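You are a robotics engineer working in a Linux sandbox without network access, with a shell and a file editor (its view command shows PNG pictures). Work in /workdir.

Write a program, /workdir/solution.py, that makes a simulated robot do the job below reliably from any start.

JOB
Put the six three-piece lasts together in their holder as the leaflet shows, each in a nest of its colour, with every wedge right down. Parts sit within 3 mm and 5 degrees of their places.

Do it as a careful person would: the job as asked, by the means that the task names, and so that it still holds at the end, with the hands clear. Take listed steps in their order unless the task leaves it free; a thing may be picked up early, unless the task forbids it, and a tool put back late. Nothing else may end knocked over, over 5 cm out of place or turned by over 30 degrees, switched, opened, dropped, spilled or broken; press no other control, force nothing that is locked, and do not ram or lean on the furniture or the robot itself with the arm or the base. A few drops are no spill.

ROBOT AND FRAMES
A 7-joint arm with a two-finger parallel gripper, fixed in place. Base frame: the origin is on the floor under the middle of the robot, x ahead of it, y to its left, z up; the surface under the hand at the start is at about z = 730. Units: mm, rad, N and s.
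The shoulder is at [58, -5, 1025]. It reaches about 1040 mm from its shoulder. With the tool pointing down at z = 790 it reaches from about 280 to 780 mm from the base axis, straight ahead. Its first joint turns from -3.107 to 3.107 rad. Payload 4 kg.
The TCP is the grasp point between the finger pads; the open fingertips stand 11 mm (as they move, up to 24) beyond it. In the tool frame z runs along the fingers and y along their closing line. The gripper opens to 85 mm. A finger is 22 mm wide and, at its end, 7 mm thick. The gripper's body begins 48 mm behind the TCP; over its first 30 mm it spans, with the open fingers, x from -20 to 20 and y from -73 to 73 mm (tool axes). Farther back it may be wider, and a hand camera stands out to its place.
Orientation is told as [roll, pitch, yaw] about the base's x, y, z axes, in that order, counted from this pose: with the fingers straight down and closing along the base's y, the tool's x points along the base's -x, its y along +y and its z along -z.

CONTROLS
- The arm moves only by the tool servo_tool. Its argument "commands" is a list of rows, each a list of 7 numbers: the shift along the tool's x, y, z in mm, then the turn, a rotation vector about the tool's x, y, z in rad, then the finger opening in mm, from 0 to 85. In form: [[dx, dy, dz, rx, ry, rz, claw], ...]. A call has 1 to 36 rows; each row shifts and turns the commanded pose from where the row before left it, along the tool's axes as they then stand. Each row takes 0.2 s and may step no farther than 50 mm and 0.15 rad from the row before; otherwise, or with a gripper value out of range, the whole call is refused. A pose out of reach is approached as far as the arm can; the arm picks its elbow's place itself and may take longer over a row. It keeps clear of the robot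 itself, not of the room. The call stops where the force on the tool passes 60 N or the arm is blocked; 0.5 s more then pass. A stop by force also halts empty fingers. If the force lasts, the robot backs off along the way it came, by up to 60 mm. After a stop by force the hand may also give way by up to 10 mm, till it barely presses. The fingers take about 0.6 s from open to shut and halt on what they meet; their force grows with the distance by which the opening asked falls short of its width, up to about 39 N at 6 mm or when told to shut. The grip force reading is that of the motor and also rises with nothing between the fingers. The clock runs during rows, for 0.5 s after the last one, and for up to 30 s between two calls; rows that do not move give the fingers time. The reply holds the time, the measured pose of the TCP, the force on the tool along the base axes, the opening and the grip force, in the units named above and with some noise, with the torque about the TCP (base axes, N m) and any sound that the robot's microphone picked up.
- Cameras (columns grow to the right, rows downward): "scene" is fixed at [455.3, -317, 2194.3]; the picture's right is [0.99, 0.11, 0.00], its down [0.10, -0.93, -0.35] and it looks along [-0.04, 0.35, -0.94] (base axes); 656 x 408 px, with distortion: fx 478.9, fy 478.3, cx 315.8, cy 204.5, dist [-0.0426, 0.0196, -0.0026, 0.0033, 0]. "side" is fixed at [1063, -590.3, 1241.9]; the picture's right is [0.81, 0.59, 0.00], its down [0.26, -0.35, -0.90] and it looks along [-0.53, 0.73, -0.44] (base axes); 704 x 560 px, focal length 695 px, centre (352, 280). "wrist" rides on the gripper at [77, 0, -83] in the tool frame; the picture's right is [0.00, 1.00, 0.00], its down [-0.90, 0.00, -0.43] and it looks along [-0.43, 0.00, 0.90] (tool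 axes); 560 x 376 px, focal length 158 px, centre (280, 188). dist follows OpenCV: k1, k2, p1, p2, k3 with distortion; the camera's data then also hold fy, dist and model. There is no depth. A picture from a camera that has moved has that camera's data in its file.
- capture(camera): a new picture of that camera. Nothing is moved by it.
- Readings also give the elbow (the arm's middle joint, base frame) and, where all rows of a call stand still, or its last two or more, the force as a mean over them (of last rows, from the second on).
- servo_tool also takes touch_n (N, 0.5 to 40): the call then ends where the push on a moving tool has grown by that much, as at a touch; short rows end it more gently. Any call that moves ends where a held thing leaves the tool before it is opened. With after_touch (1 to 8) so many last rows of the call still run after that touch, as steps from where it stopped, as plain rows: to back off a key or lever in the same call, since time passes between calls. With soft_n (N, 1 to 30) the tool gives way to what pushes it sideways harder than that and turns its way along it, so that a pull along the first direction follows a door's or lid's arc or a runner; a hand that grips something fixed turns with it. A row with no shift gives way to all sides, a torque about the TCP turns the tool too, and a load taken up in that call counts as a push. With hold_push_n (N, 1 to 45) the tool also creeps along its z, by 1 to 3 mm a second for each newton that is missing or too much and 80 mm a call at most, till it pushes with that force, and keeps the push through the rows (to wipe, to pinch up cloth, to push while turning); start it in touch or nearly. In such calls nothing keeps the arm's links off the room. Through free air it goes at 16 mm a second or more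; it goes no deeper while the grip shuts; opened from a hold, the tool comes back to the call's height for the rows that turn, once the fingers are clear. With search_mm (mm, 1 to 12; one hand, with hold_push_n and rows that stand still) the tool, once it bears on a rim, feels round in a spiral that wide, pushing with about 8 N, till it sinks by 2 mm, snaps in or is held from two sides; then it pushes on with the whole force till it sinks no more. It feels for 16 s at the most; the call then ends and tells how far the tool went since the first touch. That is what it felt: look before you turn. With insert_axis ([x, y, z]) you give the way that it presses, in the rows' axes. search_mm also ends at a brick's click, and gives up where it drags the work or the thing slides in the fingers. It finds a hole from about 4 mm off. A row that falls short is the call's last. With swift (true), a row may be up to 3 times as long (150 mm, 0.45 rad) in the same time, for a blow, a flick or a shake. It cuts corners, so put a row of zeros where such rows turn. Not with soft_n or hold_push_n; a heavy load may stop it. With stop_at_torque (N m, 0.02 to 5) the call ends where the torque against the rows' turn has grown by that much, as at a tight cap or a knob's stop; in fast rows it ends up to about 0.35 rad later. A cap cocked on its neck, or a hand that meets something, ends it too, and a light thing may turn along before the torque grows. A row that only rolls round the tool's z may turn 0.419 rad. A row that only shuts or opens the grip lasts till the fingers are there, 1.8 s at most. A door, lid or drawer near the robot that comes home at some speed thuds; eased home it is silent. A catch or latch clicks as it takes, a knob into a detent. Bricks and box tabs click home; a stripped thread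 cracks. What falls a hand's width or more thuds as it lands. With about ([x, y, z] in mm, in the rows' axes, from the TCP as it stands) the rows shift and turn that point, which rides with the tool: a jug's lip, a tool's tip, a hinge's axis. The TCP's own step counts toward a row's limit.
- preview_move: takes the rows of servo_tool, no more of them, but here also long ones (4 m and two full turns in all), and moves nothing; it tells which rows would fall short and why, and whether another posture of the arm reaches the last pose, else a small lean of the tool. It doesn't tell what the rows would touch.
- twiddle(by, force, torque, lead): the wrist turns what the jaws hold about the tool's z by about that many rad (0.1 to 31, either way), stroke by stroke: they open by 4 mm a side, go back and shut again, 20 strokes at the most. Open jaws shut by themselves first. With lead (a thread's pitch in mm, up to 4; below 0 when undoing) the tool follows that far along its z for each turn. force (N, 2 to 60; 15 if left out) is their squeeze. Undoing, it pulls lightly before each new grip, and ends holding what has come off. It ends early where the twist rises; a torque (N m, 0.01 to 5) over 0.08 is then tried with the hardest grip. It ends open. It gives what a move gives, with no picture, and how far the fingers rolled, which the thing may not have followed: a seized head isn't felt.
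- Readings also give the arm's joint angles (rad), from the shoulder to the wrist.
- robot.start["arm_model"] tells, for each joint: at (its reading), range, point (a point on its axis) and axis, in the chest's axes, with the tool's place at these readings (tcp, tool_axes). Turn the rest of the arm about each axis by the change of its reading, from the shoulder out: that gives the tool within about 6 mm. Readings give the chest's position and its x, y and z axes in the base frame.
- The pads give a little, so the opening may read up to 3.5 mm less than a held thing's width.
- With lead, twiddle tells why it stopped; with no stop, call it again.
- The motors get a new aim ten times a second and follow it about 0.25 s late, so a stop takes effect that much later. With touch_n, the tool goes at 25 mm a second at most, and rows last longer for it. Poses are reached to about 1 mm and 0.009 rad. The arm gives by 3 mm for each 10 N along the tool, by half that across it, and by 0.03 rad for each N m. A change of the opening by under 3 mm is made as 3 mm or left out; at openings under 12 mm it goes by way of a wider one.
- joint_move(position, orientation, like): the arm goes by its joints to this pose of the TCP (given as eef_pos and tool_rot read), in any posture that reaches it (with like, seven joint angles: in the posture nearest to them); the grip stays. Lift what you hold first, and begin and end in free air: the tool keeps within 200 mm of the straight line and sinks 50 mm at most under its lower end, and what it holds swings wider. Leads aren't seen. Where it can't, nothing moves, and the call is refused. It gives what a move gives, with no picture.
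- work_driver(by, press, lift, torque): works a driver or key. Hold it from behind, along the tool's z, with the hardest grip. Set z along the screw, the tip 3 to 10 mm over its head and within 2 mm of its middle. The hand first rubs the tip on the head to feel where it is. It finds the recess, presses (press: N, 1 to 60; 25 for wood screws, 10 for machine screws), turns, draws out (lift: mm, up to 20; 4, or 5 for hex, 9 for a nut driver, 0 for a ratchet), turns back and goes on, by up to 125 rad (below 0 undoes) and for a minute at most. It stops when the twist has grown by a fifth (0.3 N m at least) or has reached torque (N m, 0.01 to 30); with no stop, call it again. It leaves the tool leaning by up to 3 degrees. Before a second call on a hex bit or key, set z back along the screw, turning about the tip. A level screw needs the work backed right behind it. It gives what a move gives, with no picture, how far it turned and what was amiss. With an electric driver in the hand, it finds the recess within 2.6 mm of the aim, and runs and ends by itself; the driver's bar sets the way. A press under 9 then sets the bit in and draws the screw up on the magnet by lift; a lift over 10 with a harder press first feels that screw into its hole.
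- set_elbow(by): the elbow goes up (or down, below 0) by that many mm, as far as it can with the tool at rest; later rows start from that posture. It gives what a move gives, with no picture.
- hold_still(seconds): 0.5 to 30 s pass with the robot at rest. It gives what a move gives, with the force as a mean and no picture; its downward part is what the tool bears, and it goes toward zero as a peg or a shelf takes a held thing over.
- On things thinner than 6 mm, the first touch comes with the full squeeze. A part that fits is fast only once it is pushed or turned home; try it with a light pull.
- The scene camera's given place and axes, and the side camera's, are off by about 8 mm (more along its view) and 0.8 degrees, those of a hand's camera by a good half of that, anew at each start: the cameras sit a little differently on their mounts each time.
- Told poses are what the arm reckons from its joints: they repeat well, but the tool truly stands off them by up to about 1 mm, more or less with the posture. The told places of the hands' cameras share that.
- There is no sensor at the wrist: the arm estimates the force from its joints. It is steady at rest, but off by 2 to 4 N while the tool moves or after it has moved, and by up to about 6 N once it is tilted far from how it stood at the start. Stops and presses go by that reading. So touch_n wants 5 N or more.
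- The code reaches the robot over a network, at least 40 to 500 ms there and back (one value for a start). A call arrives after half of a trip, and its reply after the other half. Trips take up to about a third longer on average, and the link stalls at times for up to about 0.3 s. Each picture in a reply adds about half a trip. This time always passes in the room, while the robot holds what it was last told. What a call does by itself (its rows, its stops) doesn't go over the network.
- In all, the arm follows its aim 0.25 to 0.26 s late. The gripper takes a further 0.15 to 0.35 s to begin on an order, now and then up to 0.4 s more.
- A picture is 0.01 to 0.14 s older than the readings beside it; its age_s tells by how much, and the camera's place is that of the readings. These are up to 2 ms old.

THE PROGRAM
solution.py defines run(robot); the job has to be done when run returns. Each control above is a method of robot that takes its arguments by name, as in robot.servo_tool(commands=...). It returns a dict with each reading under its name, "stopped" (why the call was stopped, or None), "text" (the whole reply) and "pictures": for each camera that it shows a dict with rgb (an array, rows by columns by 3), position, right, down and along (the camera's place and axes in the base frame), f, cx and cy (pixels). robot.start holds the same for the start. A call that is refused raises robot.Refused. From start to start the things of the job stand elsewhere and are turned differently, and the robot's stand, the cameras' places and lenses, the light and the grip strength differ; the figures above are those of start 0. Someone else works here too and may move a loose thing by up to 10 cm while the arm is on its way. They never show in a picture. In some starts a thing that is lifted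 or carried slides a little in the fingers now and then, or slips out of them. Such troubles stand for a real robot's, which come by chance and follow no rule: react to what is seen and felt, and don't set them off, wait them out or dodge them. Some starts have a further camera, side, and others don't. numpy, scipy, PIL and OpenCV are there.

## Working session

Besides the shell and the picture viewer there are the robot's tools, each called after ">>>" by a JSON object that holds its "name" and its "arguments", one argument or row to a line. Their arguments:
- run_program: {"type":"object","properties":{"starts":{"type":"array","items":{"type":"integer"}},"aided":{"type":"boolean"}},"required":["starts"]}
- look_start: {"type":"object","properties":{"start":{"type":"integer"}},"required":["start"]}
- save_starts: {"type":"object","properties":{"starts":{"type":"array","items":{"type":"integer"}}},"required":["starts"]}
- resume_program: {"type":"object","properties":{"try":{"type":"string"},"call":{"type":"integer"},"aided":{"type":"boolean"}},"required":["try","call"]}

Start 0 reads:
time: 0.0
eef_pos: [400.7, 138.9, 1079.6]
tool_rot: [0.002, -0.001, -0.001]
force: [0.0, 0.0, 0.0]
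wrist_torque: [0.0, 0.0, 0.0]
gripper_width: 85.2
finger_force: 0.1
joint angles: [-0.414, 0.265, -1.028, 1.578, 0.229, 1.426, 2.512]
elbow: [152.8, -49.8, 1432.0]
chest position: [0.1, -0.1, 1024.7]
chest axes: [[1.0, -0.0002, 0.0], [0.0002, 1.0, 0.0], [0.0, 0.0, 1.0]]
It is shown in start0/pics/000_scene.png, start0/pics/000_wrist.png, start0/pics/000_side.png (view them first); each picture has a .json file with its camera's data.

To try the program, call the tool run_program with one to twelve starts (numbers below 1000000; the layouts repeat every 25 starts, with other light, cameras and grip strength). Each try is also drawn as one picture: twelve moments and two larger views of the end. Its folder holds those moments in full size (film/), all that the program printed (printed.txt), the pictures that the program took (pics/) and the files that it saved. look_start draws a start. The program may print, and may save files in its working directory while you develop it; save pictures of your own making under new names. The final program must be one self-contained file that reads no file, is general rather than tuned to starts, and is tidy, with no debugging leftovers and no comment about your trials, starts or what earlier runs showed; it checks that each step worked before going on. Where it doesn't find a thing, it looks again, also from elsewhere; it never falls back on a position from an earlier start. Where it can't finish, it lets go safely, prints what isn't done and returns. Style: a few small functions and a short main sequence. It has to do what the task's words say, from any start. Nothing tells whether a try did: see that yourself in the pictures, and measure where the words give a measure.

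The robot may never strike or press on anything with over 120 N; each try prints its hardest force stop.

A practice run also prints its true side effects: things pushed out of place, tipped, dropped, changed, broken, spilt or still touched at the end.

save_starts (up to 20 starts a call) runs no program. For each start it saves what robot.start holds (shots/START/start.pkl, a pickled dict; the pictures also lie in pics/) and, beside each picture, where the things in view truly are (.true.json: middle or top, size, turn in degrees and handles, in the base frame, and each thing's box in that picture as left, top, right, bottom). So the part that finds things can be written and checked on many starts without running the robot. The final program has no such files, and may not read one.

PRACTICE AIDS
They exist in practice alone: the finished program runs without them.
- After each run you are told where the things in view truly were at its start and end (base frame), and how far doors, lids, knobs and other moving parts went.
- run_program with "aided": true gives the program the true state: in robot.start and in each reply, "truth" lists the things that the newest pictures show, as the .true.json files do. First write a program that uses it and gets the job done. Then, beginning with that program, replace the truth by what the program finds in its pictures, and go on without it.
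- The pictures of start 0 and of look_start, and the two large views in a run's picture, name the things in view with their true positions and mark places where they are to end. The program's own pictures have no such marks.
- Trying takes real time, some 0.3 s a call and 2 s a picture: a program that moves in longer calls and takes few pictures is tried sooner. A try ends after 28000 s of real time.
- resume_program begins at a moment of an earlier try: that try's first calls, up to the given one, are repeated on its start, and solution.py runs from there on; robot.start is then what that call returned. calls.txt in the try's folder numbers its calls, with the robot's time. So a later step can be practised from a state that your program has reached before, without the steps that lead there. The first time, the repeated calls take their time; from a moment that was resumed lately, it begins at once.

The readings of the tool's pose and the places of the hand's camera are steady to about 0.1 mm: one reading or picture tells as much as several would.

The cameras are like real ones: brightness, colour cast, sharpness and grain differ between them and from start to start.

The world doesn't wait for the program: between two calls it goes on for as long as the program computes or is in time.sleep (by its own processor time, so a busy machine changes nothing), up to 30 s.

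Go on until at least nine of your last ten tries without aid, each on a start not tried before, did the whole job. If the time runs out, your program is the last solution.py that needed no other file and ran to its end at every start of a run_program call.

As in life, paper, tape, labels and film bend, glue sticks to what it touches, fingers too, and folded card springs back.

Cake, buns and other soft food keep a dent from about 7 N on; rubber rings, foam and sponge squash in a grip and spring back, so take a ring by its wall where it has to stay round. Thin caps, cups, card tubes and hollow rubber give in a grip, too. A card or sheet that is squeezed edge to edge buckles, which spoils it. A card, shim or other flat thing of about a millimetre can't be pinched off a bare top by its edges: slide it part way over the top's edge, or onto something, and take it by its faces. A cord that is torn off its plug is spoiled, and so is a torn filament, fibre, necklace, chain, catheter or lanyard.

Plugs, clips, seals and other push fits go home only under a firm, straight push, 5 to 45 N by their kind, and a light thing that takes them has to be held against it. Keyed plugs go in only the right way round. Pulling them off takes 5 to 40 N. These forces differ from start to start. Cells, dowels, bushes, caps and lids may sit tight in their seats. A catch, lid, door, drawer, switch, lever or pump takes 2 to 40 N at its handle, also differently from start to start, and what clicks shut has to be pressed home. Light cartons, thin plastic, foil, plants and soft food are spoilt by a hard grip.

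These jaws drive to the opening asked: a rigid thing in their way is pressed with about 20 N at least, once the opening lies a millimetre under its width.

```bash
cd /workdir; ls -laR . | head -50; for f in start0/pics/*.json; do echo $f; cat $f; echo; done; nproc; free -g; python3 -c "import cv2, scipy, numpy; print(cv2.__version__, scipy.__version__, numpy.__version__)"
```

```text
.:
total 16
drwxr-xr-x  4 agent agent 4096 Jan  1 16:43 .
drwxr-xr-x 22 root  root  4096 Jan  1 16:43 ..
drwxr-xr-x  2 agent agent 4096 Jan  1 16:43 pics
drwxr-xr-x  3 agent agent 4096 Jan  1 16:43 start0

./pics:
total 8
drwxr-xr-x 2 agent agent 4096 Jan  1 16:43 .
drwxr-xr-x 4 agent agent 4096 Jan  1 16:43 ..

./start0:
total 12
drwxr-xr-x 3 agent agent 4096 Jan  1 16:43 .
drwxr-xr-x 4 agent agent 4096 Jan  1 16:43 ..
drwxr-xr-x 2 agent agent 4096 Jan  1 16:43 pics

./start0/pics:
total 1448
drwxr-xr-x 2 agent agent   4096 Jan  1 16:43 .
drwxr-xr-x 3 agent agent   4096 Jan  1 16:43 ..
-rw-r--r-- 1 agent agent    275 Jan  1  1970 000_scene.json
-rw-r--r-- 1 agent agent 432081 Jan  1  1970 000_scene.png
-rw-r--r-- 1 agent agent    195 Jan  1  1970 000_side.json
-rw-r--r-- 1 agent agent 652384 Jan  1  1970 000_side.png
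-rw-r--r-- 1 agent agent    195 Jan  1  1970 000_wrist.json
-rw-r--r-- 1 agent agent 371976 Jan  1  1970 000_wrist.png
start0/pics/000_scene.json
{"position": [455.3, -317.0, 2194.3], "right": [0.9939, 0.1103, 0.0], "down": [0.1031, -0.9294, -0.3545], "along": [-0.0391, 0.3523, -0.9351], "f": 478.9, "cx": 315.8, "cy": 204.5, "fy": 478.3, "dist": [-0.0426, 0.0196, -0.0026, 0.0033, 0], "model": "radial", "age_s": 0.027}
start0/pics/000_side.json
{"position": [1063.0, -590.3, 1241.9], "right": [0.8082, 0.5889, 0.0], "down": [0.2572, -0.353, -0.8996], "along": [-0.5297, 0.727, -0.4368], "f": 695.4, "cx": 352.0, "cy": 280.0, "age_s": 0.021}
start0/pics/000_wrist.json
{"position": [322.6, 139.7, 1162.5], "right": [0.0021, 1.0, -0.0005], "down": [0.9022, -0.0017, 0.4314], "along": [0.4314, -0.0014, -0.9022], "f": 157.9, "cx": 280.0, "cy": 188.0, "age_s": 0.019}
2
               total        used        free      shared  buff/cache   available
Mem:               3           0           3           0           0           3
Swap:              0           0           0
4.12.0 1.16.1 2.3.5
```

View /workdir/start0/pics/000_scene.png

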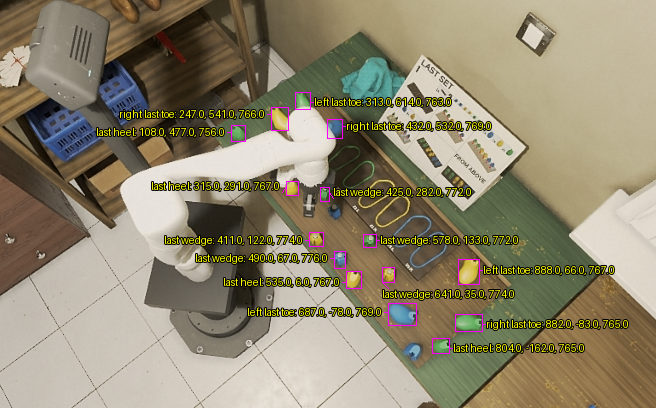

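View /workdir/start0/pics/000_wrist.png

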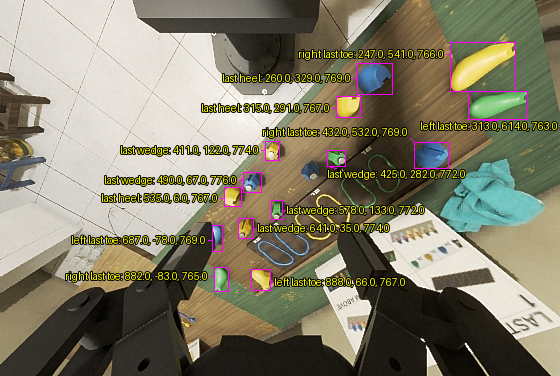

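View /workdir/start0/pics/000_side.png

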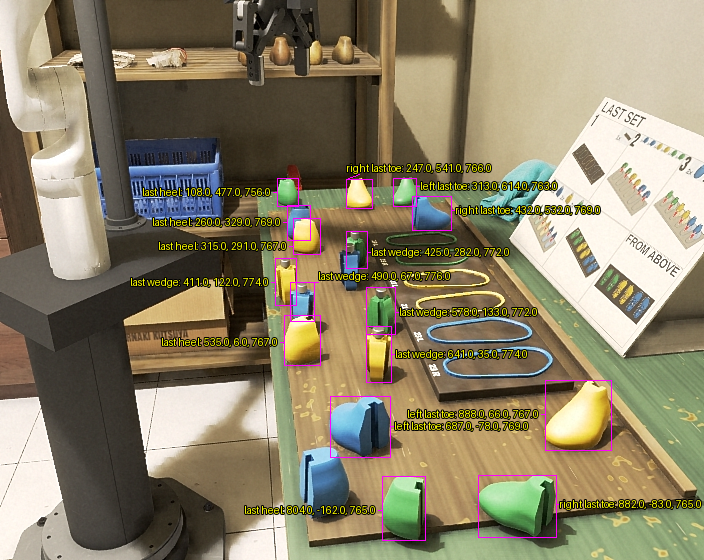

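>>> {"name": "save_starts", "arguments": {
  "starts": [0,1,2,3,4,5,6,7,8,9,10,11]
}}

```text
shots/0: start.pkl, pics/000_scene.true.json, pics/000_wrist.true.json, pics/000_side.true.json
shots/1: start.pkl, pics/000_scene.true.json, pics/000_wrist.true.json, pics/000_side.true.json
shots/2: start.pkl, pics/000_scene.true.json, pics/000_wrist.true.json, pics/000_side.true.json
shots/3: start.pkl, pics/000_scene.true.json, pics/000_wrist.true.json, pics/000_side.true.json
shots/4: start.pkl, pics/000_scene.true.json, pics/000_wrist.true.json, pics/000_side.true.json
shots/5: start.pkl, pics/000_scene.true.json, pics/000_wrist.true.json, pics/000_side.true.json
shots/6: start.pkl, pics/000_scene.true.json, pics/000_wrist.true.json, pics/000_side.true.json
shots/7: start.pkl, pics/000_scene.true.json, pics/000_wrist.true.json, pics/000_side.true.json
shots/8: start.pkl, pics/000_scene.true.json, pics/000_wrist.true.json, pics/000_side.true.json
shots/9: start.pkl, pics/000_scene.true.json, pics/000_wrist.true.json, pics/000_side.true.json
shots/10: start.pkl, pics/000_scene.true.json, pics/000_wrist.true.json, pics/000_side.true.json
shots/11: start.pkl, pics/000_scene.true.json, pics/000_wrist.true.json, pics/000_side.true.json
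```

```bash
cd /workdir; ls -R shots | head -40; pip list 2>/dev/null | head -80
```

```text
shots:
0
1
10
11
2
3
4
5
6
7
8
9

shots/0:
pics
start.pkl

shots/0/pics:
000_scene.json
000_scene.png
000_scene.true.json
000_side.json
000_side.png
000_side.true.json
000_wrist.json
000_wrist.png
000_wrist.true.json

shots/1:
pics
start.pkl

shots/1/pics:
000_scene.json
000_scene.png
000_scene.true.json
000_side.json
000_side.png
000_side.true.json
```

```bash
cd /workdir; cat shots/0/pics/000_scene.true.json; echo; python3 -c "
import pickle
d=pickle.load(open('shots/0/start.pkl','rb'))
for k,v in d.items():
    if k!='pictures': print(k,v)
    else:
        for c,p in v.items(): print(c,{a:(b.shape if a=='rgb' else b) for a,b in p.items()})
"; which gcc g++ cc; python3 --version; python3 -c "import mujoco" ; python3 -c "import torch"; python3 -c "import sklearn"; python3 -c "import matplotlib"; python3 -c "import numba"
```

```text
{"time_s": 0.0, "things": [{"name": "left last toe", "centre": [313.0, 614.0, 763.0], "size": [49.0, 66.0, 52.0], "yaw": -156.0, "tilt": 12, "foot_top_z": [729.0, 796.0], "box": [295, 92, 310, 109]}, {"name": "last heel", "centre": [804.0, -162.0, 765.0], "size": [38.0, 39.0, 52.0], "yaw": -70.0, "tilt": 0, "foot_top_z": [739.0, 791.0], "box": [432, 338, 449, 353]}, {"name": "last wedge", "centre": [578.0, 133.0, 772.0], "size": [38.0, 29.0, 66.0], "yaw": 179.0, "tilt": 0, "foot_top_z": [739.0, 805.0], "box": [363, 234, 376, 247]}, {"name": "right last toe", "centre": [882.0, -83.0, 765.0], "size": [49.0, 66.0, 52.0], "yaw": 83.0, "tilt": 0, "foot_top_z": [739.0, 791.0], "box": [455, 314, 482, 331]}, {"name": "last heel", "centre": [108.0, 477.0, 756.0], "size": [38.0, 39.0, 52.0], "yaw": 75.0, "tilt": 0, "foot_top_z": [730.0, 782.0], "box": [231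, 125, 245, 141]}, {"name": "last wedge", "centre": [425.0, 282.0, 772.0], "size": [38.0, 29.0, 66.0], "yaw": -99.0, "tilt": 0, "foot_top_z": [739.0, 805.0], "box": [320, 187, 329, 201]}, {"name": "left last toe", "centre": [888.0, 66.0, 767.0], "size": [53.0, 71.0, 55.0], "yaw": 168.0, "tilt": 0, "foot_top_z": [739.0, 794.0], "box": [458, 259, 479, 284]}, {"name": "last heel", "centre": [315.0, 291.0, 767.0], "size": [41.0, 41.0, 55.0], "yaw": 96.0, "tilt": 0, "foot_top_z": [739.0, 794.0], "box": [286, 181, 298, 195]}, {"name": "last wedge", "centre": [411.0, 122.0, 774.0], "size": [41.0, 30.0, 69.0], "yaw": -33.0, "tilt": 0, "foot_top_z": [739.0, 808.0], "box": [309, 232, 323, 246]}, {"name": "right last toe", "centre": [247.0, 541.0, 766.0], "size": [53.0, 71.0, 55.0], "yaw": -138.0, "tilt": 14, "foot_top_z": [730.0, 801.0], "box": [271, 107, 288, 130]}, {"name": "last heel", "centre": [535.0, 6.0, 767.0], "size": [41.0, 41.0, 55.0], "yaw": -17.0, "tilt": 0, "foot_top_z": [739.0, 794.0], "box": [346, 271, 361, 288]}, {"name": "last wedge", "centre": [641.0, 35.0, 774.0], "size": [41.0, 30.0, 69.0], "yaw": 120.0, "tilt": 0, "foot_top_z": [739.0, 808.0], "box": [382, 267, 394, 282]}, {"name": "left last toe", "centre": [687.0, -78.0, 769.0], "size": [56.0, 76.0, 59.0], "yaw": 74.0, "tilt": 0, "foot_top_z": [739.0, 798.0], "box": [388, 303, 416, 325]}, {"name": "last heel", "centre": [260.0, 329.0, 769.0], "size": [43.0, 44.0, 59.0], "yaw": -45.0, "tilt": 0, "foot_top_z": [739.0, 798.0]}, {"name": "last wedge", "centre": [490.0, 67.0, 776.0], "size": [43.0, 32.0, 73.0], "yaw": 121.0, "tilt": 0, "foot_top_z": [739.0, 812.0], "box": [334, 251, 345, 268]}, {"name": "right last toe", "centre": [432.0, 532.0, 769.0], "size": [56.0, 76.0, 59.0], "yaw": -42.0, "tilt": 0, "foot_top_z":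 [739.0, 798.0], "box": [327, 119, 342, 138]}]}
stopped None
text time: 0.0
eef_pos: [400.7, 138.9, 1079.6]
tool_rot: [0.002, -0.001, -0.001]
force: [0.0, 0.0, 0.0]
wrist_torque: [0.0, 0.0, 0.0]
gripper_width: 85.2
finger_force: 0.1
joint angles: [-0.414, 0.265, -1.028, 1.578, 0.229, 1.426, 2.512]
elbow: [152.8, -49.8, 1432.0]
chest position: [0.1, -0.1, 1024.7]
chest axes: [[1.0, -0.0002, 0.0], [0.0002, 1.0, 0.0], [0.0, 0.0, 1.0]]
time 0.0
eef_pos [400.7, 138.9, 1079.6]
tool_rot [0.002, -0.001, -0.001]
force [0.0, 0.0, 0.0]
wrist_torque [0.0, 0.0, 0.0]
gripper_width 85.2
finger_force 0.1
joint angles [-0.414, 0.265, -1.028, 1.578, 0.229, 1.426, 2.512]
elbow [152.8, -49.8, 1432.0]
chest position [0.1, -0.1, 1024.7]
chest axes [[1.0, -0.0002, 0.0], [0.0002, 1.0, 0.0], [0.0, 0.0, 1.0]]
scene {'position': array([ 455.3, -317. , 2194.3]), 'right': array([0.9939, 0.1103, 0.    ]), 'down': array([ 0.1031, -0.9294, -0.3545]), 'along': array([-0.0391,  0.3523, -0.9351]), 'f': 478.9, 'cx': 315.8, 'cy': 204.5, 'fy': 478.3, 'dist': array([-0.0426,  0.0196, -0.0026,  0.0033,  0.    ]), 'model': 'radial', 'age_s': 0.027, 'rgb': (408, 656, 3)}
wrist {'position': array([ 322.6,  139.7, 1162.5]), 'right': array([ 2.1e-03,  1.0e+00, -5.0e-04]), 'down': array([ 0.9022, -0.0017,  0.4314]), 'along': array([ 0.4314, -0.0014, -0.9022]), 'f': 157.9, 'cx': 280.0, 'cy': 188.0, 'age_s': 0.019, 'rgb': (376, 560, 3)}
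side {'position': array([1063. , -590.3, 1241.9]), 'right': array([0.8082, 0.5889, 0.    ]), 'down': array([ 0.2572, -0.353 , -0.8996]), 'along': array([-0.5297,  0.727 , -0.4368]), 'f': 695.4, 'cx': 352.0, 'cy': 280.0, 'age_s': 0.021, 'rgb': (560, 704, 3)}
arm_model {'at': [-0.41434, 0.26494, -1.0273, 1.57743, 0.22794, 1.42681, 2.51066], 'range': [[-3.05433, 3.05433], [-2.19911, 2.19911], [-3.05433, 3.05433], [0.03491, 2.53073], [-3.05433, 3.05433], [-2.04204, 2.04204], [-3.05433, 3.05433]], 'point': [[60.0, 0.0, -128.4], [57.8, -4.9, 0.0], [105.7, -32.9, 203.0], [152.6, -50.0, 407.5], [315.8, 76.7, 379.4], [400.5, 138.6, 364.4], [400.6, 139.0, 196.9]], 'axis': [[0.0, 0.0, 1.0], [0.4027, 0.9154, 0.0], [-0.2397, 0.1054, -0.9651], [-0.5479, 0.806, 0.2241], [-0.7999, -0.5831, 0.1418], [-0.589, 0.8081, 0.0004], [-0.0012, -0.0014, 1.0]], 'slides': [False, False, False, False, False, False, False], 'tcp': [400.8, 139.2, 54.9], 'tool_axes': [[-1.0, 0.001, -0.0012], [0.001, 1.0, 0.0014], [0.0012, 0.0014, -1.0]]}
Python 3.13.15which: no gcc in (/usr/local/sbin:/usr/local/bin:/usr/sbin:/usr/bin:/sbin:/bin)
which: no g++ in (/usr/local/sbin:/usr/local/bin:/usr/sbin:/usr/bin:/sbin:/bin)
which: no cc in (/usr/local/sbin:/usr/local/bin:/usr/sbin:/usr/bin:/sbin:/bin)
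Traceback (most recent call last):
  File "<string>", line 1, in <module>
    import torch
ModuleNotFoundError: No module named 'torch'
Traceback (most recent call last):
  File "<string>", line 1, in <module>
    import sklearn
ModuleNotFoundError: No module named 'sklearn'
Traceback (most recent call last):
  File "<string>", line 1, in <module>
    import matplotlib
ModuleNotFoundError: No module named 'matplotlib'
Traceback (most recent call last):
  File "<string>", line 1, in <module>
    import numba
ModuleNotFoundError: No module named 'numba'
```

```bash
cd /workdir; mkdir -p v; python3 -c "
from PIL import Image
im=Image.open('shots/0/pics/000_side.png')
im.crop((240,80,704,560)).resize((464*3,480*3),Image.LANCZOS).save('v/a.png')
"
```

```text
(no output)
```

View /workdir/v/a.png

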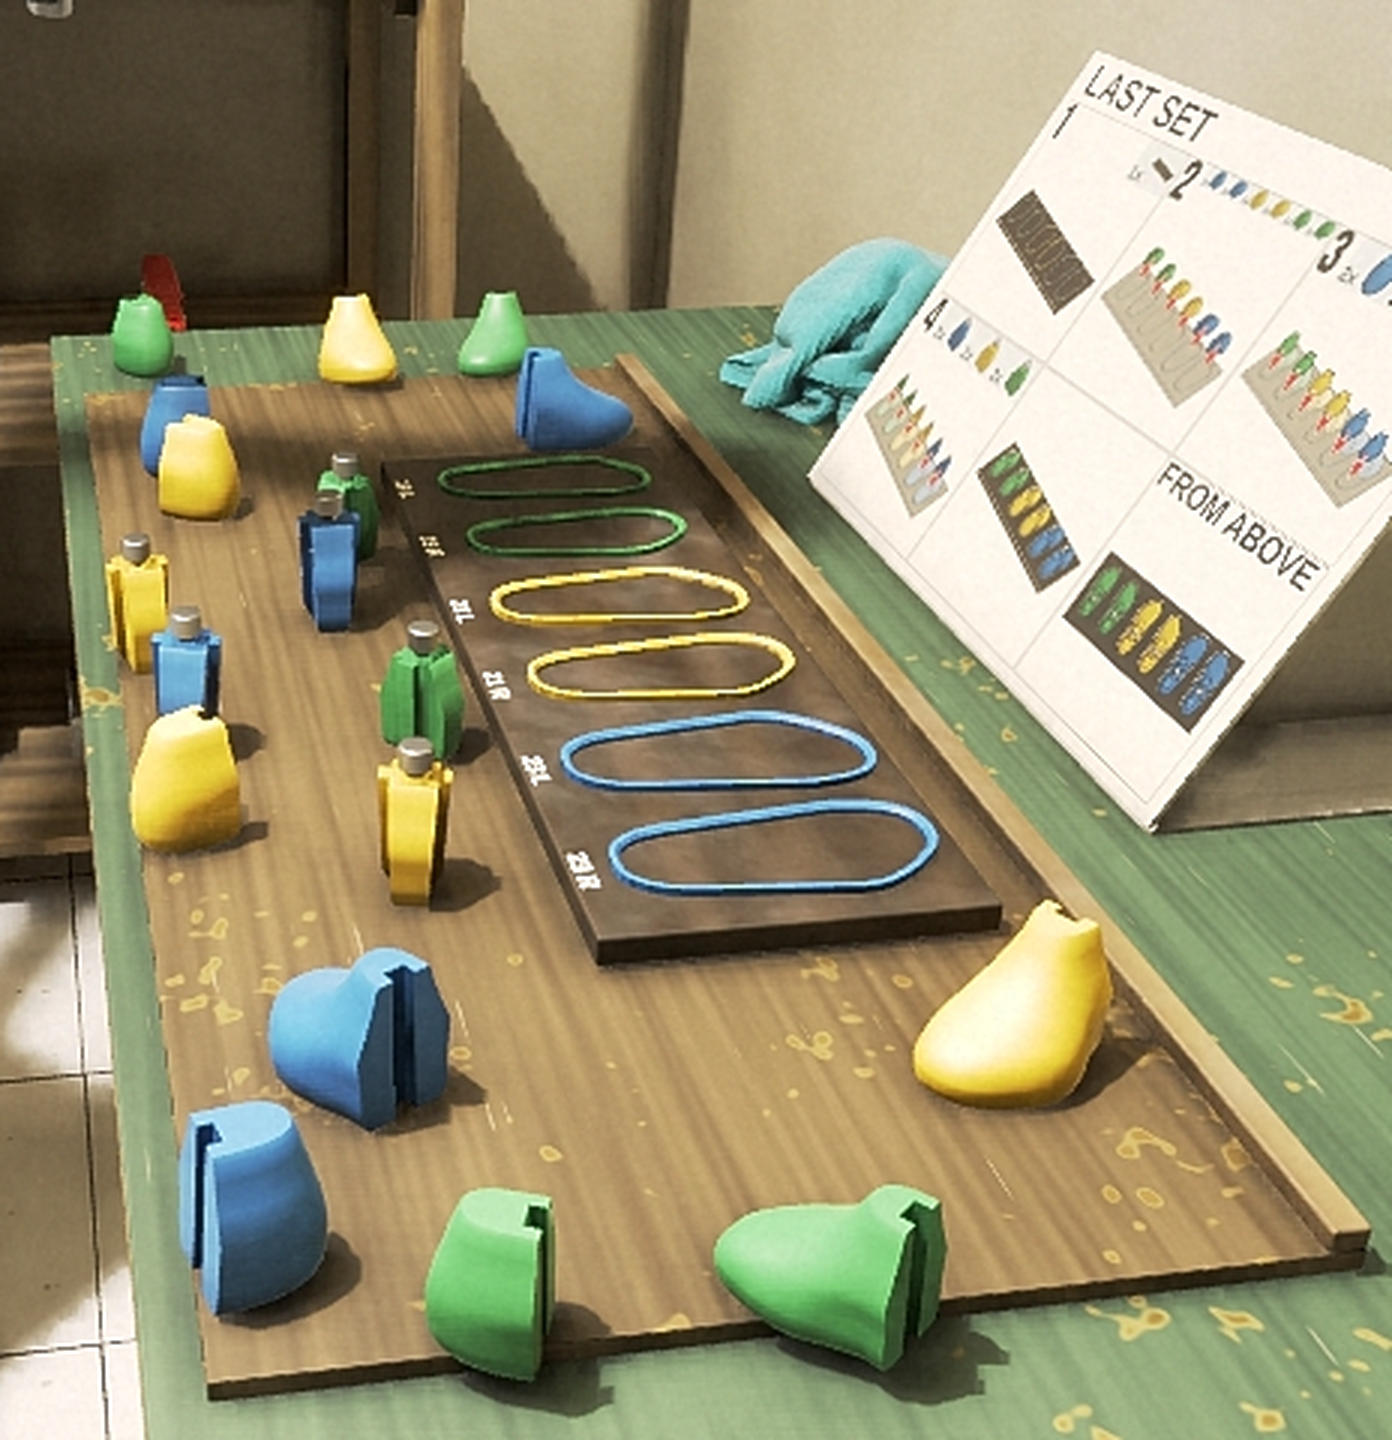

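```bash
cd /workdir; python3 -c "
from PIL import Image
for name,ss in (('a',range(0,6)),('b',range(6,12))):
    W=Image.new('RGB',(656*2,408*3))
    for i,s in enumerate(ss):
        W.paste(Image.open(f'shots/{s}/pics/000_scene.png'),((i%2)*656,(i//2)*408))
    W.save(f'v/{name}.png')
W=Image.new('RGB',(704*3,560*2))
for i,s in enumerate(range(1,7)):
    W.paste(Image.open(f'shots/{s}/pics/000_side.png'),((i%3)*704,(i//3)*560))
W.save('v/c.png')
"
```

```text
(no output)
```

View /workdir/v/a.png

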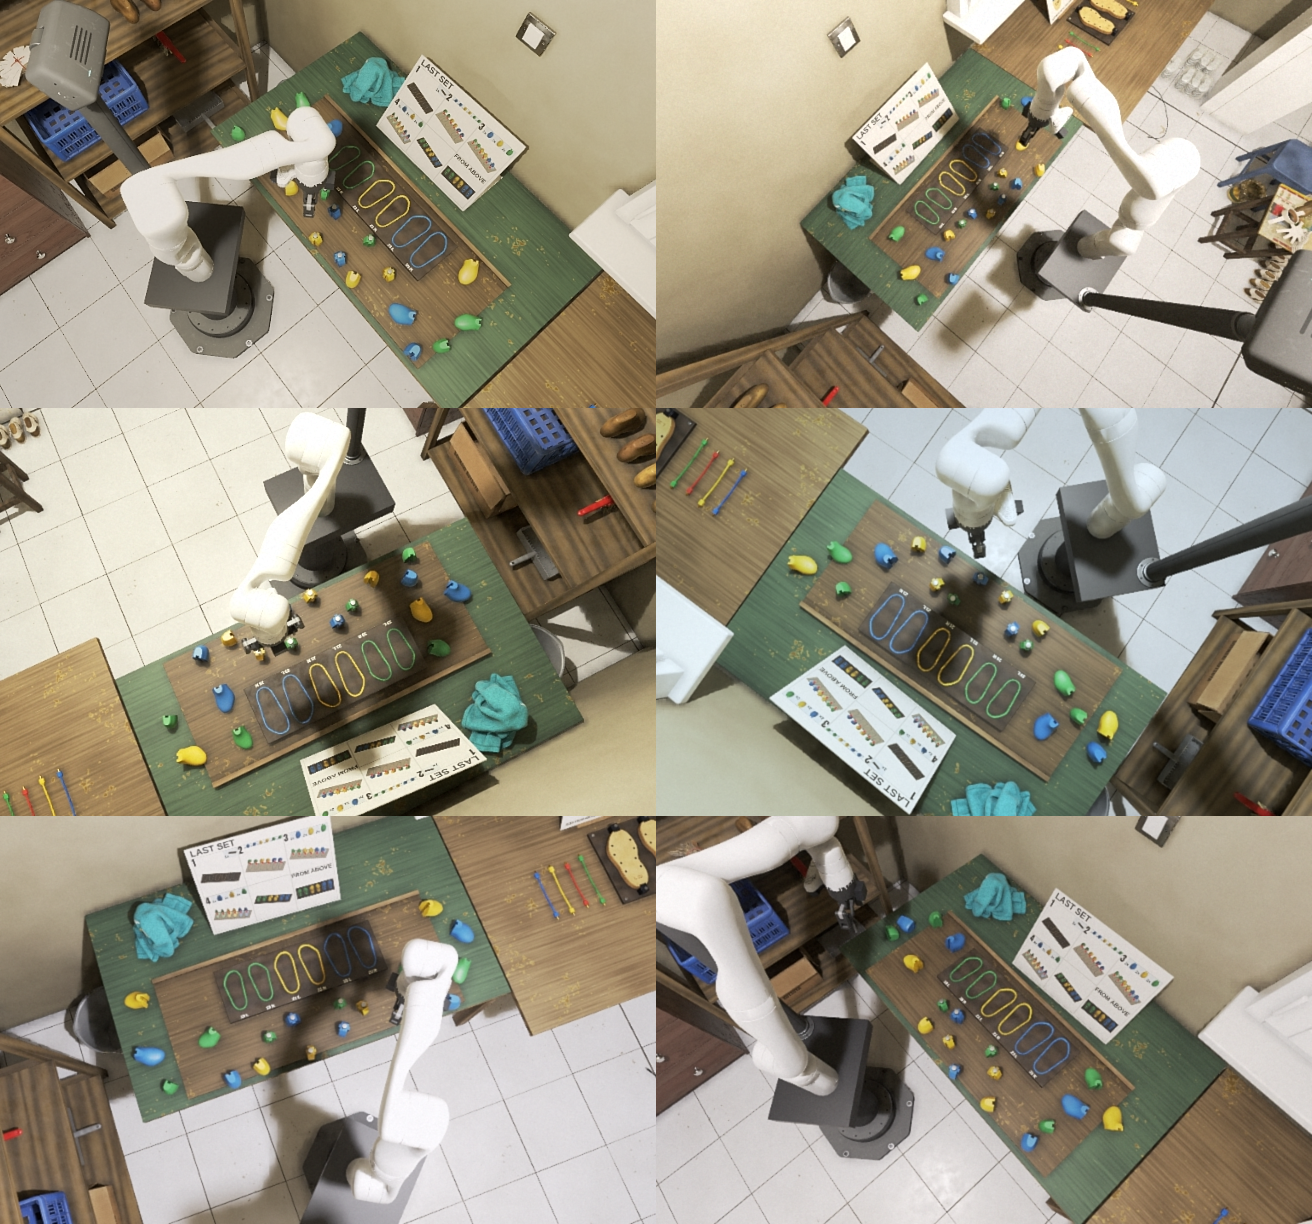

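View /workdir/v/b.png

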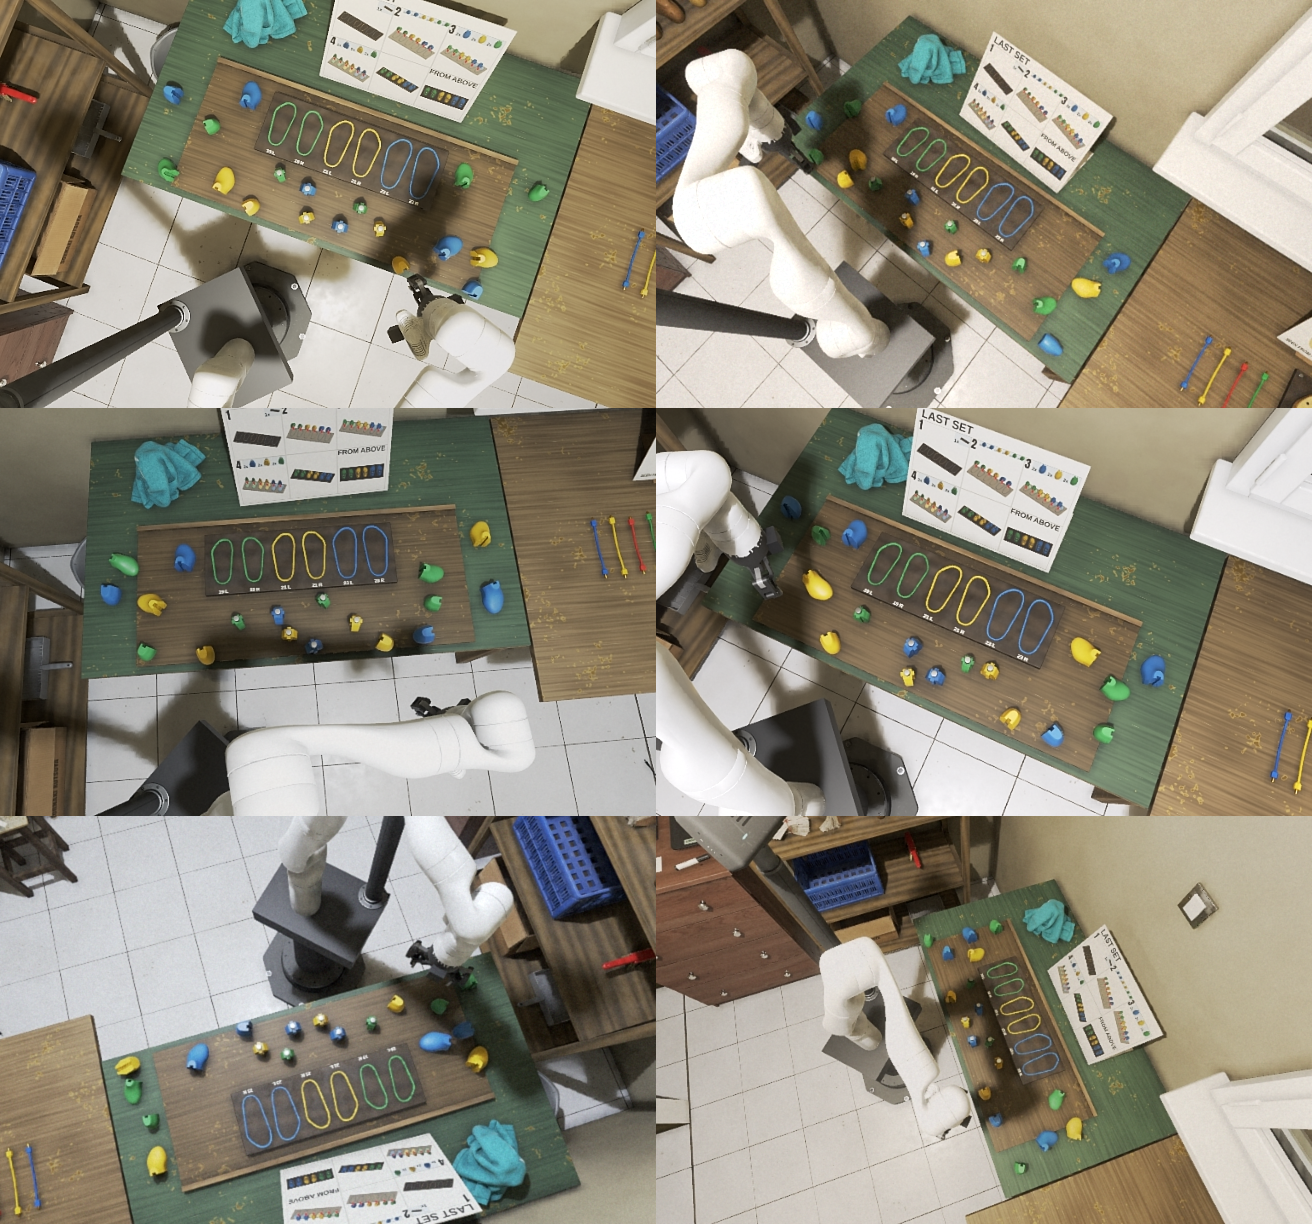

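View /workdir/v/c.png

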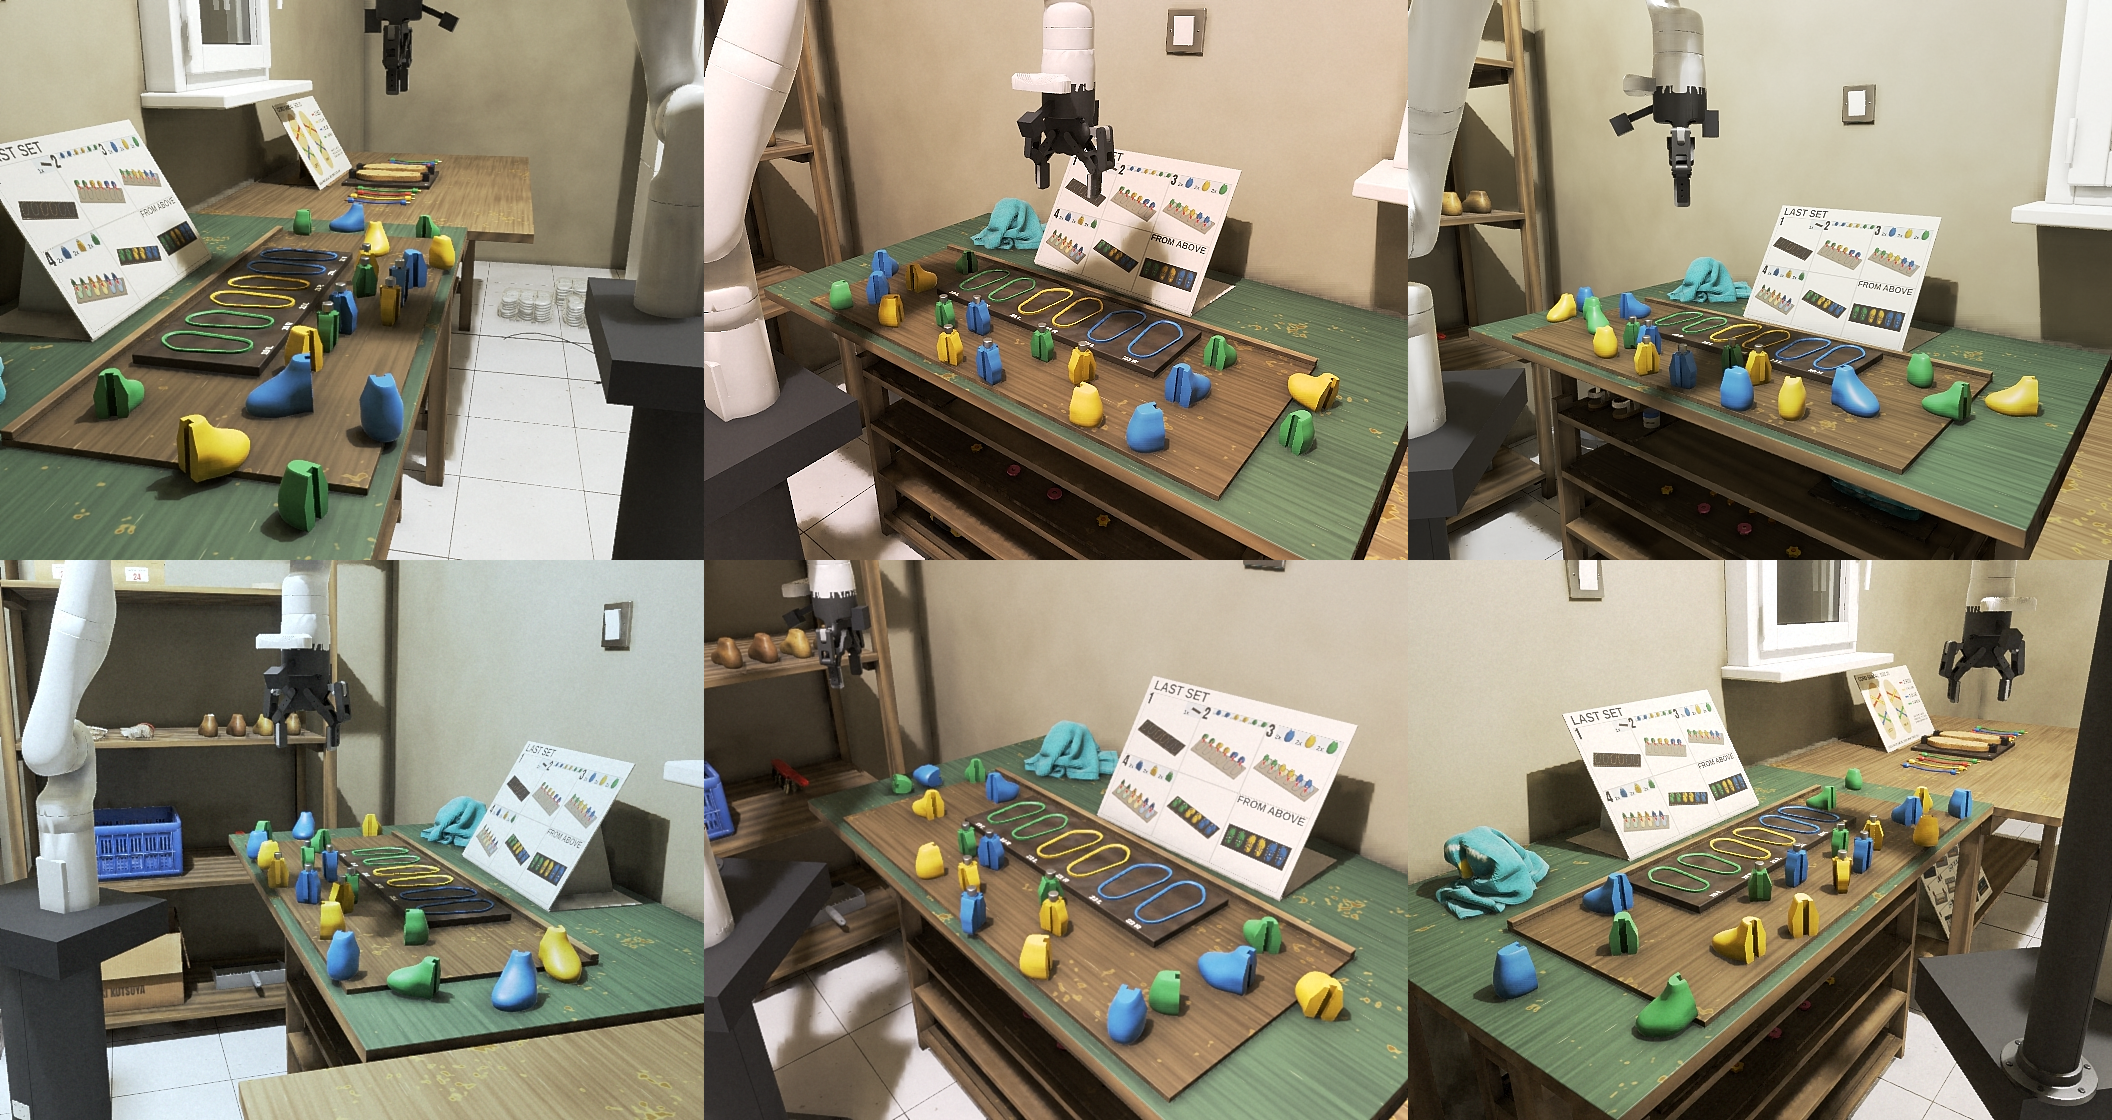

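>>> {"name": "save_starts", "arguments": {
  "starts": [12,13,14,15,16,17,18,19,20,21,22,23,24]
}}

```text
shots/12: start.pkl, pics/000_scene.true.json, pics/000_wrist.true.json, pics/000_side.true.json
shots/13: start.pkl, pics/000_scene.true.json, pics/000_wrist.true.json, pics/000_side.true.json
shots/14: start.pkl, pics/000_scene.true.json, pics/000_wrist.true.json, pics/000_side.true.json
shots/15: start.pkl, pics/000_scene.true.json, pics/000_wrist.true.json, pics/000_side.true.json
shots/16: start.pkl, pics/000_scene.true.json, pics/000_wrist.true.json, pics/000_side.true.json
shots/17: start.pkl, pics/000_scene.true.json, pics/000_wrist.true.json, pics/000_side.true.json
shots/18: start.pkl, pics/000_scene.true.json, pics/000_wrist.true.json, pics/000_side.true.json
shots/19: start.pkl, pics/000_scene.true.json, pics/000_wrist.true.json, pics/000_side.true.json
shots/20: start.pkl, pics/000_scene.true.json, pics/000_wrist.true.json, pics/000_side.true.json
shots/21: start.pkl, pics/000_scene.true.json, pics/000_wrist.true.json, pics/000_side.true.json
shots/22: start.pkl, pics/000_scene.true.json, pics/000_wrist.true.json, pics/000_side.true.json
shots/23: start.pkl, pics/000_scene.true.json, pics/000_wrist.true.json, pics/000_side.true.json
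shots/24: start.pkl, pics/000_scene.true.json, pics/000_wrist.true.json, pics/000_side.true.json
```

```bash
cd /workdir; cat > stats.py <<'E'
import json,pickle,glob,numpy as np
for s in range(25):
    d=pickle.load(open(f'shots/{s}/start.pkl','rb'))
    th={}
    for f in glob.glob(f'shots/{s}/pics/*.true.json'):
        for t in json.load(open(f))['things']:
            th[(t['name'],tuple(t['centre']))]=t
    T=list(th.values())
    P=np.array([t['centre'] for t in T if 'last' in t['name']])
    r=np.hypot(P[:,0],P[:,1]); a=np.degrees(np.arctan2(P[:,1],P[:,0]))
    D=np.linalg.norm(P[:,None,:2]-P[None,:,:2],axis=2)+np.eye(len(P))*1e3
    print(s,list(d['pictures']),len(T),set(t['name'] for t in T if 'last ' not in t['name']),d['eef_pos'],np.round(d['tool_rot'],2),'chest',d['chest position'],'r %d-%d a %d..%d'%(r.min(),r.max(),a.min(),a.max()),'dmin %d'%D.min(),'z',sorted(set(t['foot_top_z'][0] for t in T)),[(t['name'][-4:],t['tilt']) for t in T if t.get('tilt',0)>0], 'fw %.0f'%d['pictures']['wrist']['f'],d['pictures']['wrist']['rgb'].shape)
E
python3 stats.py
```

```text
0 ['scene', 'wrist', 'side'] 16 set() [400.7, 138.9, 1079.6] [ 0. -0. -0.] chest [0.1, -0.1, 1024.7] r 419-890 a -11..77 dmin 66 z [729.0, 730.0, 739.0] [(' toe', 12), (' toe', 14)] fw 158 (376, 560, 3)
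1 ['scene', 'wrist', 'side'] 16 set() [499.2, -95.1, 1062.4] [0. 0. 0.] chest [-0.1, 0.1, 1024.9] r 439-853 a -39..51 dmin 64 z [730.0, 739.0] [] fw 158 (376, 560, 3)
2 ['scene', 'wrist', 'side'] 16 set() [450.6, -305.7, 1039.8] [-0. -0.  0.] chest [-0.1, -0.1, 1024.7] r 354-891 a -54..26 dmin 78 z [729.0, 730.0, 739.0] [(' toe', 10)] fw 158 (376, 560, 3)
3 ['scene', 'wrist', 'side'] 16 set() [448.5, 33.3, 1060.2] [ 0. -0. -0.] chest [0.0, 0.1, 1024.8] r 405-951 a -3..75 dmin 62 z [730.0, 739.0] [] fw 158 (376, 560, 3)
4 ['scene', 'wrist', 'side'] 16 set() [170.0, -427.3, 1045.7] [0. 0. 0.] chest [-0.0, -0.1, 1024.7] r 426-917 a -87..1 dmin 67 z [729.0, 730.0, 739.0] [(' toe', 11), (' toe', 11)] fw 158 (376, 560, 3)
5 ['scene', 'wrist', 'side'] 16 set() [167.5, 414.3, 1027.1] [-0. -0.  0.] chest [-0.0, 0.0, 1024.7] r 405-948 a -6..71 dmin 54 z [722.0, 725.0, 728.0, 739.0] [('heel', 93), (' toe', 11), ('heel', 92)] fw 158 (376, 560, 3)
6 ['scene', 'wrist', 'side'] 16 set() [533.5, -26.4, 1028.7] [0. 0. 0.] chest [-0.1, -0.0, 1024.7] r 442-988 a -3..80 dmin 73 z [728.0, 730.0, 739.0] [(' toe', 10)] fw 158 (376, 560, 3)
7 ['scene', 'wrist', 'side'] 16 set() [269.8, 371.3, 1029.5] [-0.  0.  0.] chest [-0.1, -0.2, 1024.8] r 337-794 a -37..55 dmin 86 z [725.0, 730.0, 739.0] [(' toe', 17)] fw 158 (376, 560, 3)
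8 ['scene', 'wrist', 'side'] 16 set() [506.0, -198.3, 980.2] [ 0. -0. -0.] chest [-0.1, 0.0, 1025.0] r 426-1036 a -10..68 dmin 70 z [729.0, 730.0, 739.0] [(' toe', 9)] fw 158 (376, 560, 3)
9 ['scene', 'wrist', 'side'] 16 set() [189.0, 411.8, 1031.9] [0. 0. 0.] chest [-0.1, 0.1, 1024.9] r 394-921 a -7..77 dmin 55 z [730.0, 739.0] [] fw 158 (376, 560, 3)
10 ['scene', 'wrist', 'side'] 16 set() [179.2, 409.5, 982.5] [ 0.  0. -0.] chest [0.1, -0.0, 1024.7] r 428-916 a -14..85 dmin 74 z [718.0, 730.0, 739.0] [('heel', 106)] fw 158 (376, 560, 3)
11 ['scene', 'wrist', 'side'] 16 set() [496.0, -105.2, 985.2] [ 0.  0. -0.] chest [0.1, -0.0, 1024.6] r 395-892 a -12..82 dmin 65 z [727.0, 729.0, 730.0, 739.0] [(' toe', 11), (' toe', 14)] fw 158 (376, 560, 3)
12 ['scene', 'wrist', 'side'] 16 set() [459.3, -2.2, 1030.6] [ 0.  0. -0.] chest [0.1, 0.1, 1024.6] r 373-955 a -11..75 dmin 66 z [730.0, 739.0] [] fw 158 (376, 560, 3)
13 ['scene', 'wrist', 'side'] 16 set() [497.9, 218.4, 1001.2] [0. 0. 0.] chest [0.2, 0.1, 1024.7] r 369-892 a -14..73 dmin 65 z [730.0, 739.0] [] fw 158 (376, 560, 3)
14 ['scene', 'wrist', 'side'] 16 set() [340.7, -397.8, 1000.5] [0. 0. 0.] chest [0.0, 0.2, 1024.8] r 424-916 a -46..32 dmin 60 z [730.0, 739.0] [] fw 158 (376, 560, 3)
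15 ['scene', 'wrist', 'side'] 16 set() [447.8, -105.6, 1074.4] [-0.  0.  0.] chest [0.2, 0.1, 1024.7] r 424-964 a -11..68 dmin 68 z [728.0, 730.0, 739.0] [(' toe', 11)] fw 158 (376, 560, 3)
16 ['scene', 'wrist', 'side'] 16 set() [237.6, 393.3, 998.5] [ 0.  0. -0.] chest [-0.2, 0.0, 1024.9] r 387-974 a -15..62 dmin 61 z [728.0, 729.0, 730.0, 739.0] [(' toe', 10), (' toe', 11)] fw 158 (376, 560, 3)
17 ['scene', 'wrist', 'side'] 16 set() [515.4, -122.5, 1005.0] [0. 0. 0.] chest [-0.0, 0.0, 1024.7] r 415-929 a -12..71 dmin 54 z [729.0, 730.0, 739.0] [(' toe', 10)] fw 158 (376, 560, 3)
18 ['scene', 'wrist', 'side'] 16 set() [325.9, 274.7, 1061.9] [0. 0. 0.] chest [-0.1, -0.0, 1024.9] r 496-978 a -6..71 dmin 69 z [726.0, 730.0, 739.0] [('heel', 18)] fw 158 (376, 560, 3)
19 ['scene', 'wrist', 'side'] 16 set() [188.8, 382.9, 1036.9] [-0.  0. -0.] chest [-0.1, 0.2, 1025.0] r 394-940 a -12..68 dmin 90 z [730.0, 739.0] [] fw 158 (376, 560, 3)
20 ['scene', 'wrist', 'side'] 16 set() [460.0, 5.0, 1080.8] [-0. -0.  0.] chest [0.1, 0.1, 1024.8] r 373-914 a -6..73 dmin 69 z [730.0, 739.0] [] fw 158 (376, 560, 3)
21 ['scene', 'wrist', 'side'] 16 set() [429.7, 136.7, 1028.0] [ 0. -0. -0.] chest [-0.0, 0.0, 1024.8] r 428-957 a -1..83 dmin 65 z [727.0, 730.0, 739.0] [(' toe', 14)] fw 158 (376, 560, 3)
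22 ['scene', 'wrist', 'side'] 16 set() [536.3, -88.5, 1006.7] [0. 0. 0.] chest [0.0, -0.0, 1024.7] r 471-873 a -9..77 dmin 61 z [730.0, 739.0] [] fw 158 (376, 560, 3)
23 ['scene', 'wrist', 'side'] 16 set() [439.4, 136.3, 1028.8] [0. 0. 0.] chest [-0.1, -0.0, 1024.9] r 390-982 a -8..81 dmin 59 z [727.0, 729.0, 730.0, 739.0] [(' toe', 12), ('heel', 93)] fw 158 (376, 560, 3)
24 ['scene', 'wrist', 'side'] 16 set() [95.5, 407.2, 1010.5] [0. 0. 0.] chest [-0.1, 0.2, 1024.7] r 369-997 a -4..73 dmin 68 z [730.0, 739.0] [] fw 158 (376, 560, 3)
```

```bash
cd /workdir; cat > solution.py <<'E'
import numpy as np, pickle, os, sys, time
from scipy.spatial.transform import Rotation as Rot
R0=np.diag([-1.,1,-1])
def pose(r): return np.array(r['eef_pos'],float), Rot.from_euler('xyz',r['tool_rot']).as_matrix()@R0
def rows_to(p,R,p1,R1,w,step=45,turn=0.14):
    rv=Rot.from_matrix(R.T@R1).as_rotvec()
    n=int(max(1,np.ceil(np.linalg.norm(p1-p)/step),np.ceil(np.linalg.norm(rv)/turn)))
    rows=[];Rc=R.copy();dR=Rot.from_rotvec(rv/n).as_matrix()
    for i in range(n):
        rows.append([*(Rc.T@(p1-p)/n),*(rv/n),w]);Rc=Rc@dR
    return [[float(x) for x in r] for r in rows]
def Rt(yaw,tilt=0):
    return Rot.from_euler('z',yaw,degrees=True).as_matrix()@Rot.from_euler('y',-tilt,degrees=True).as_matrix()@R0
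def run(robot):
    print(os.getcwd(),os.listdir('.'),sys.version,os.cpu_count(),[m for m in dir(robot) if m[0]!='_'])
    r=robot.start; log=[r]
    def go(p1,R1,w=85):
        nonlocal r
        p,R=pose(r); rows=rows_to(p,R,np.array(p1,float),R1,w)
        t=time.time()
        pv=robot.preview_move(commands=rows); print('PREVIEW',pv)
        r=robot.servo_tool(commands=rows)
        print(time.time()-t,p1,r['text'],list(r.keys()),list(r.get('pictures',{})))
        log.append(r)
    def cap(c):
        t=time.time(); x=robot.capture(camera=c); print('cap',time.time()-t,x['text'],list(x.keys())); log.append(x)
    go([560,270,950],Rt(45)); cap('wrist')
    go([640,350,920],Rt(45,30)); cap('wrist')
    go([600,400,900],Rt(45,30)); cap('wrist')
    go([700,300,900],Rt(45,30)); cap('wrist')
    go([560,270,830],Rt(45)); cap('wrist')
    go([560,270,880],Rt(45));
    go([641,35,880],Rt(30)); cap('wrist')
    go([641,35,835],Rt(30)); cap('wrist')
    go([687,-78,835],Rt(-16)); cap('wrist'); cap('scene'); cap('side')
    pickle.dump(log,open('log.pkl','wb'))
E
```

```text
(no output)
```

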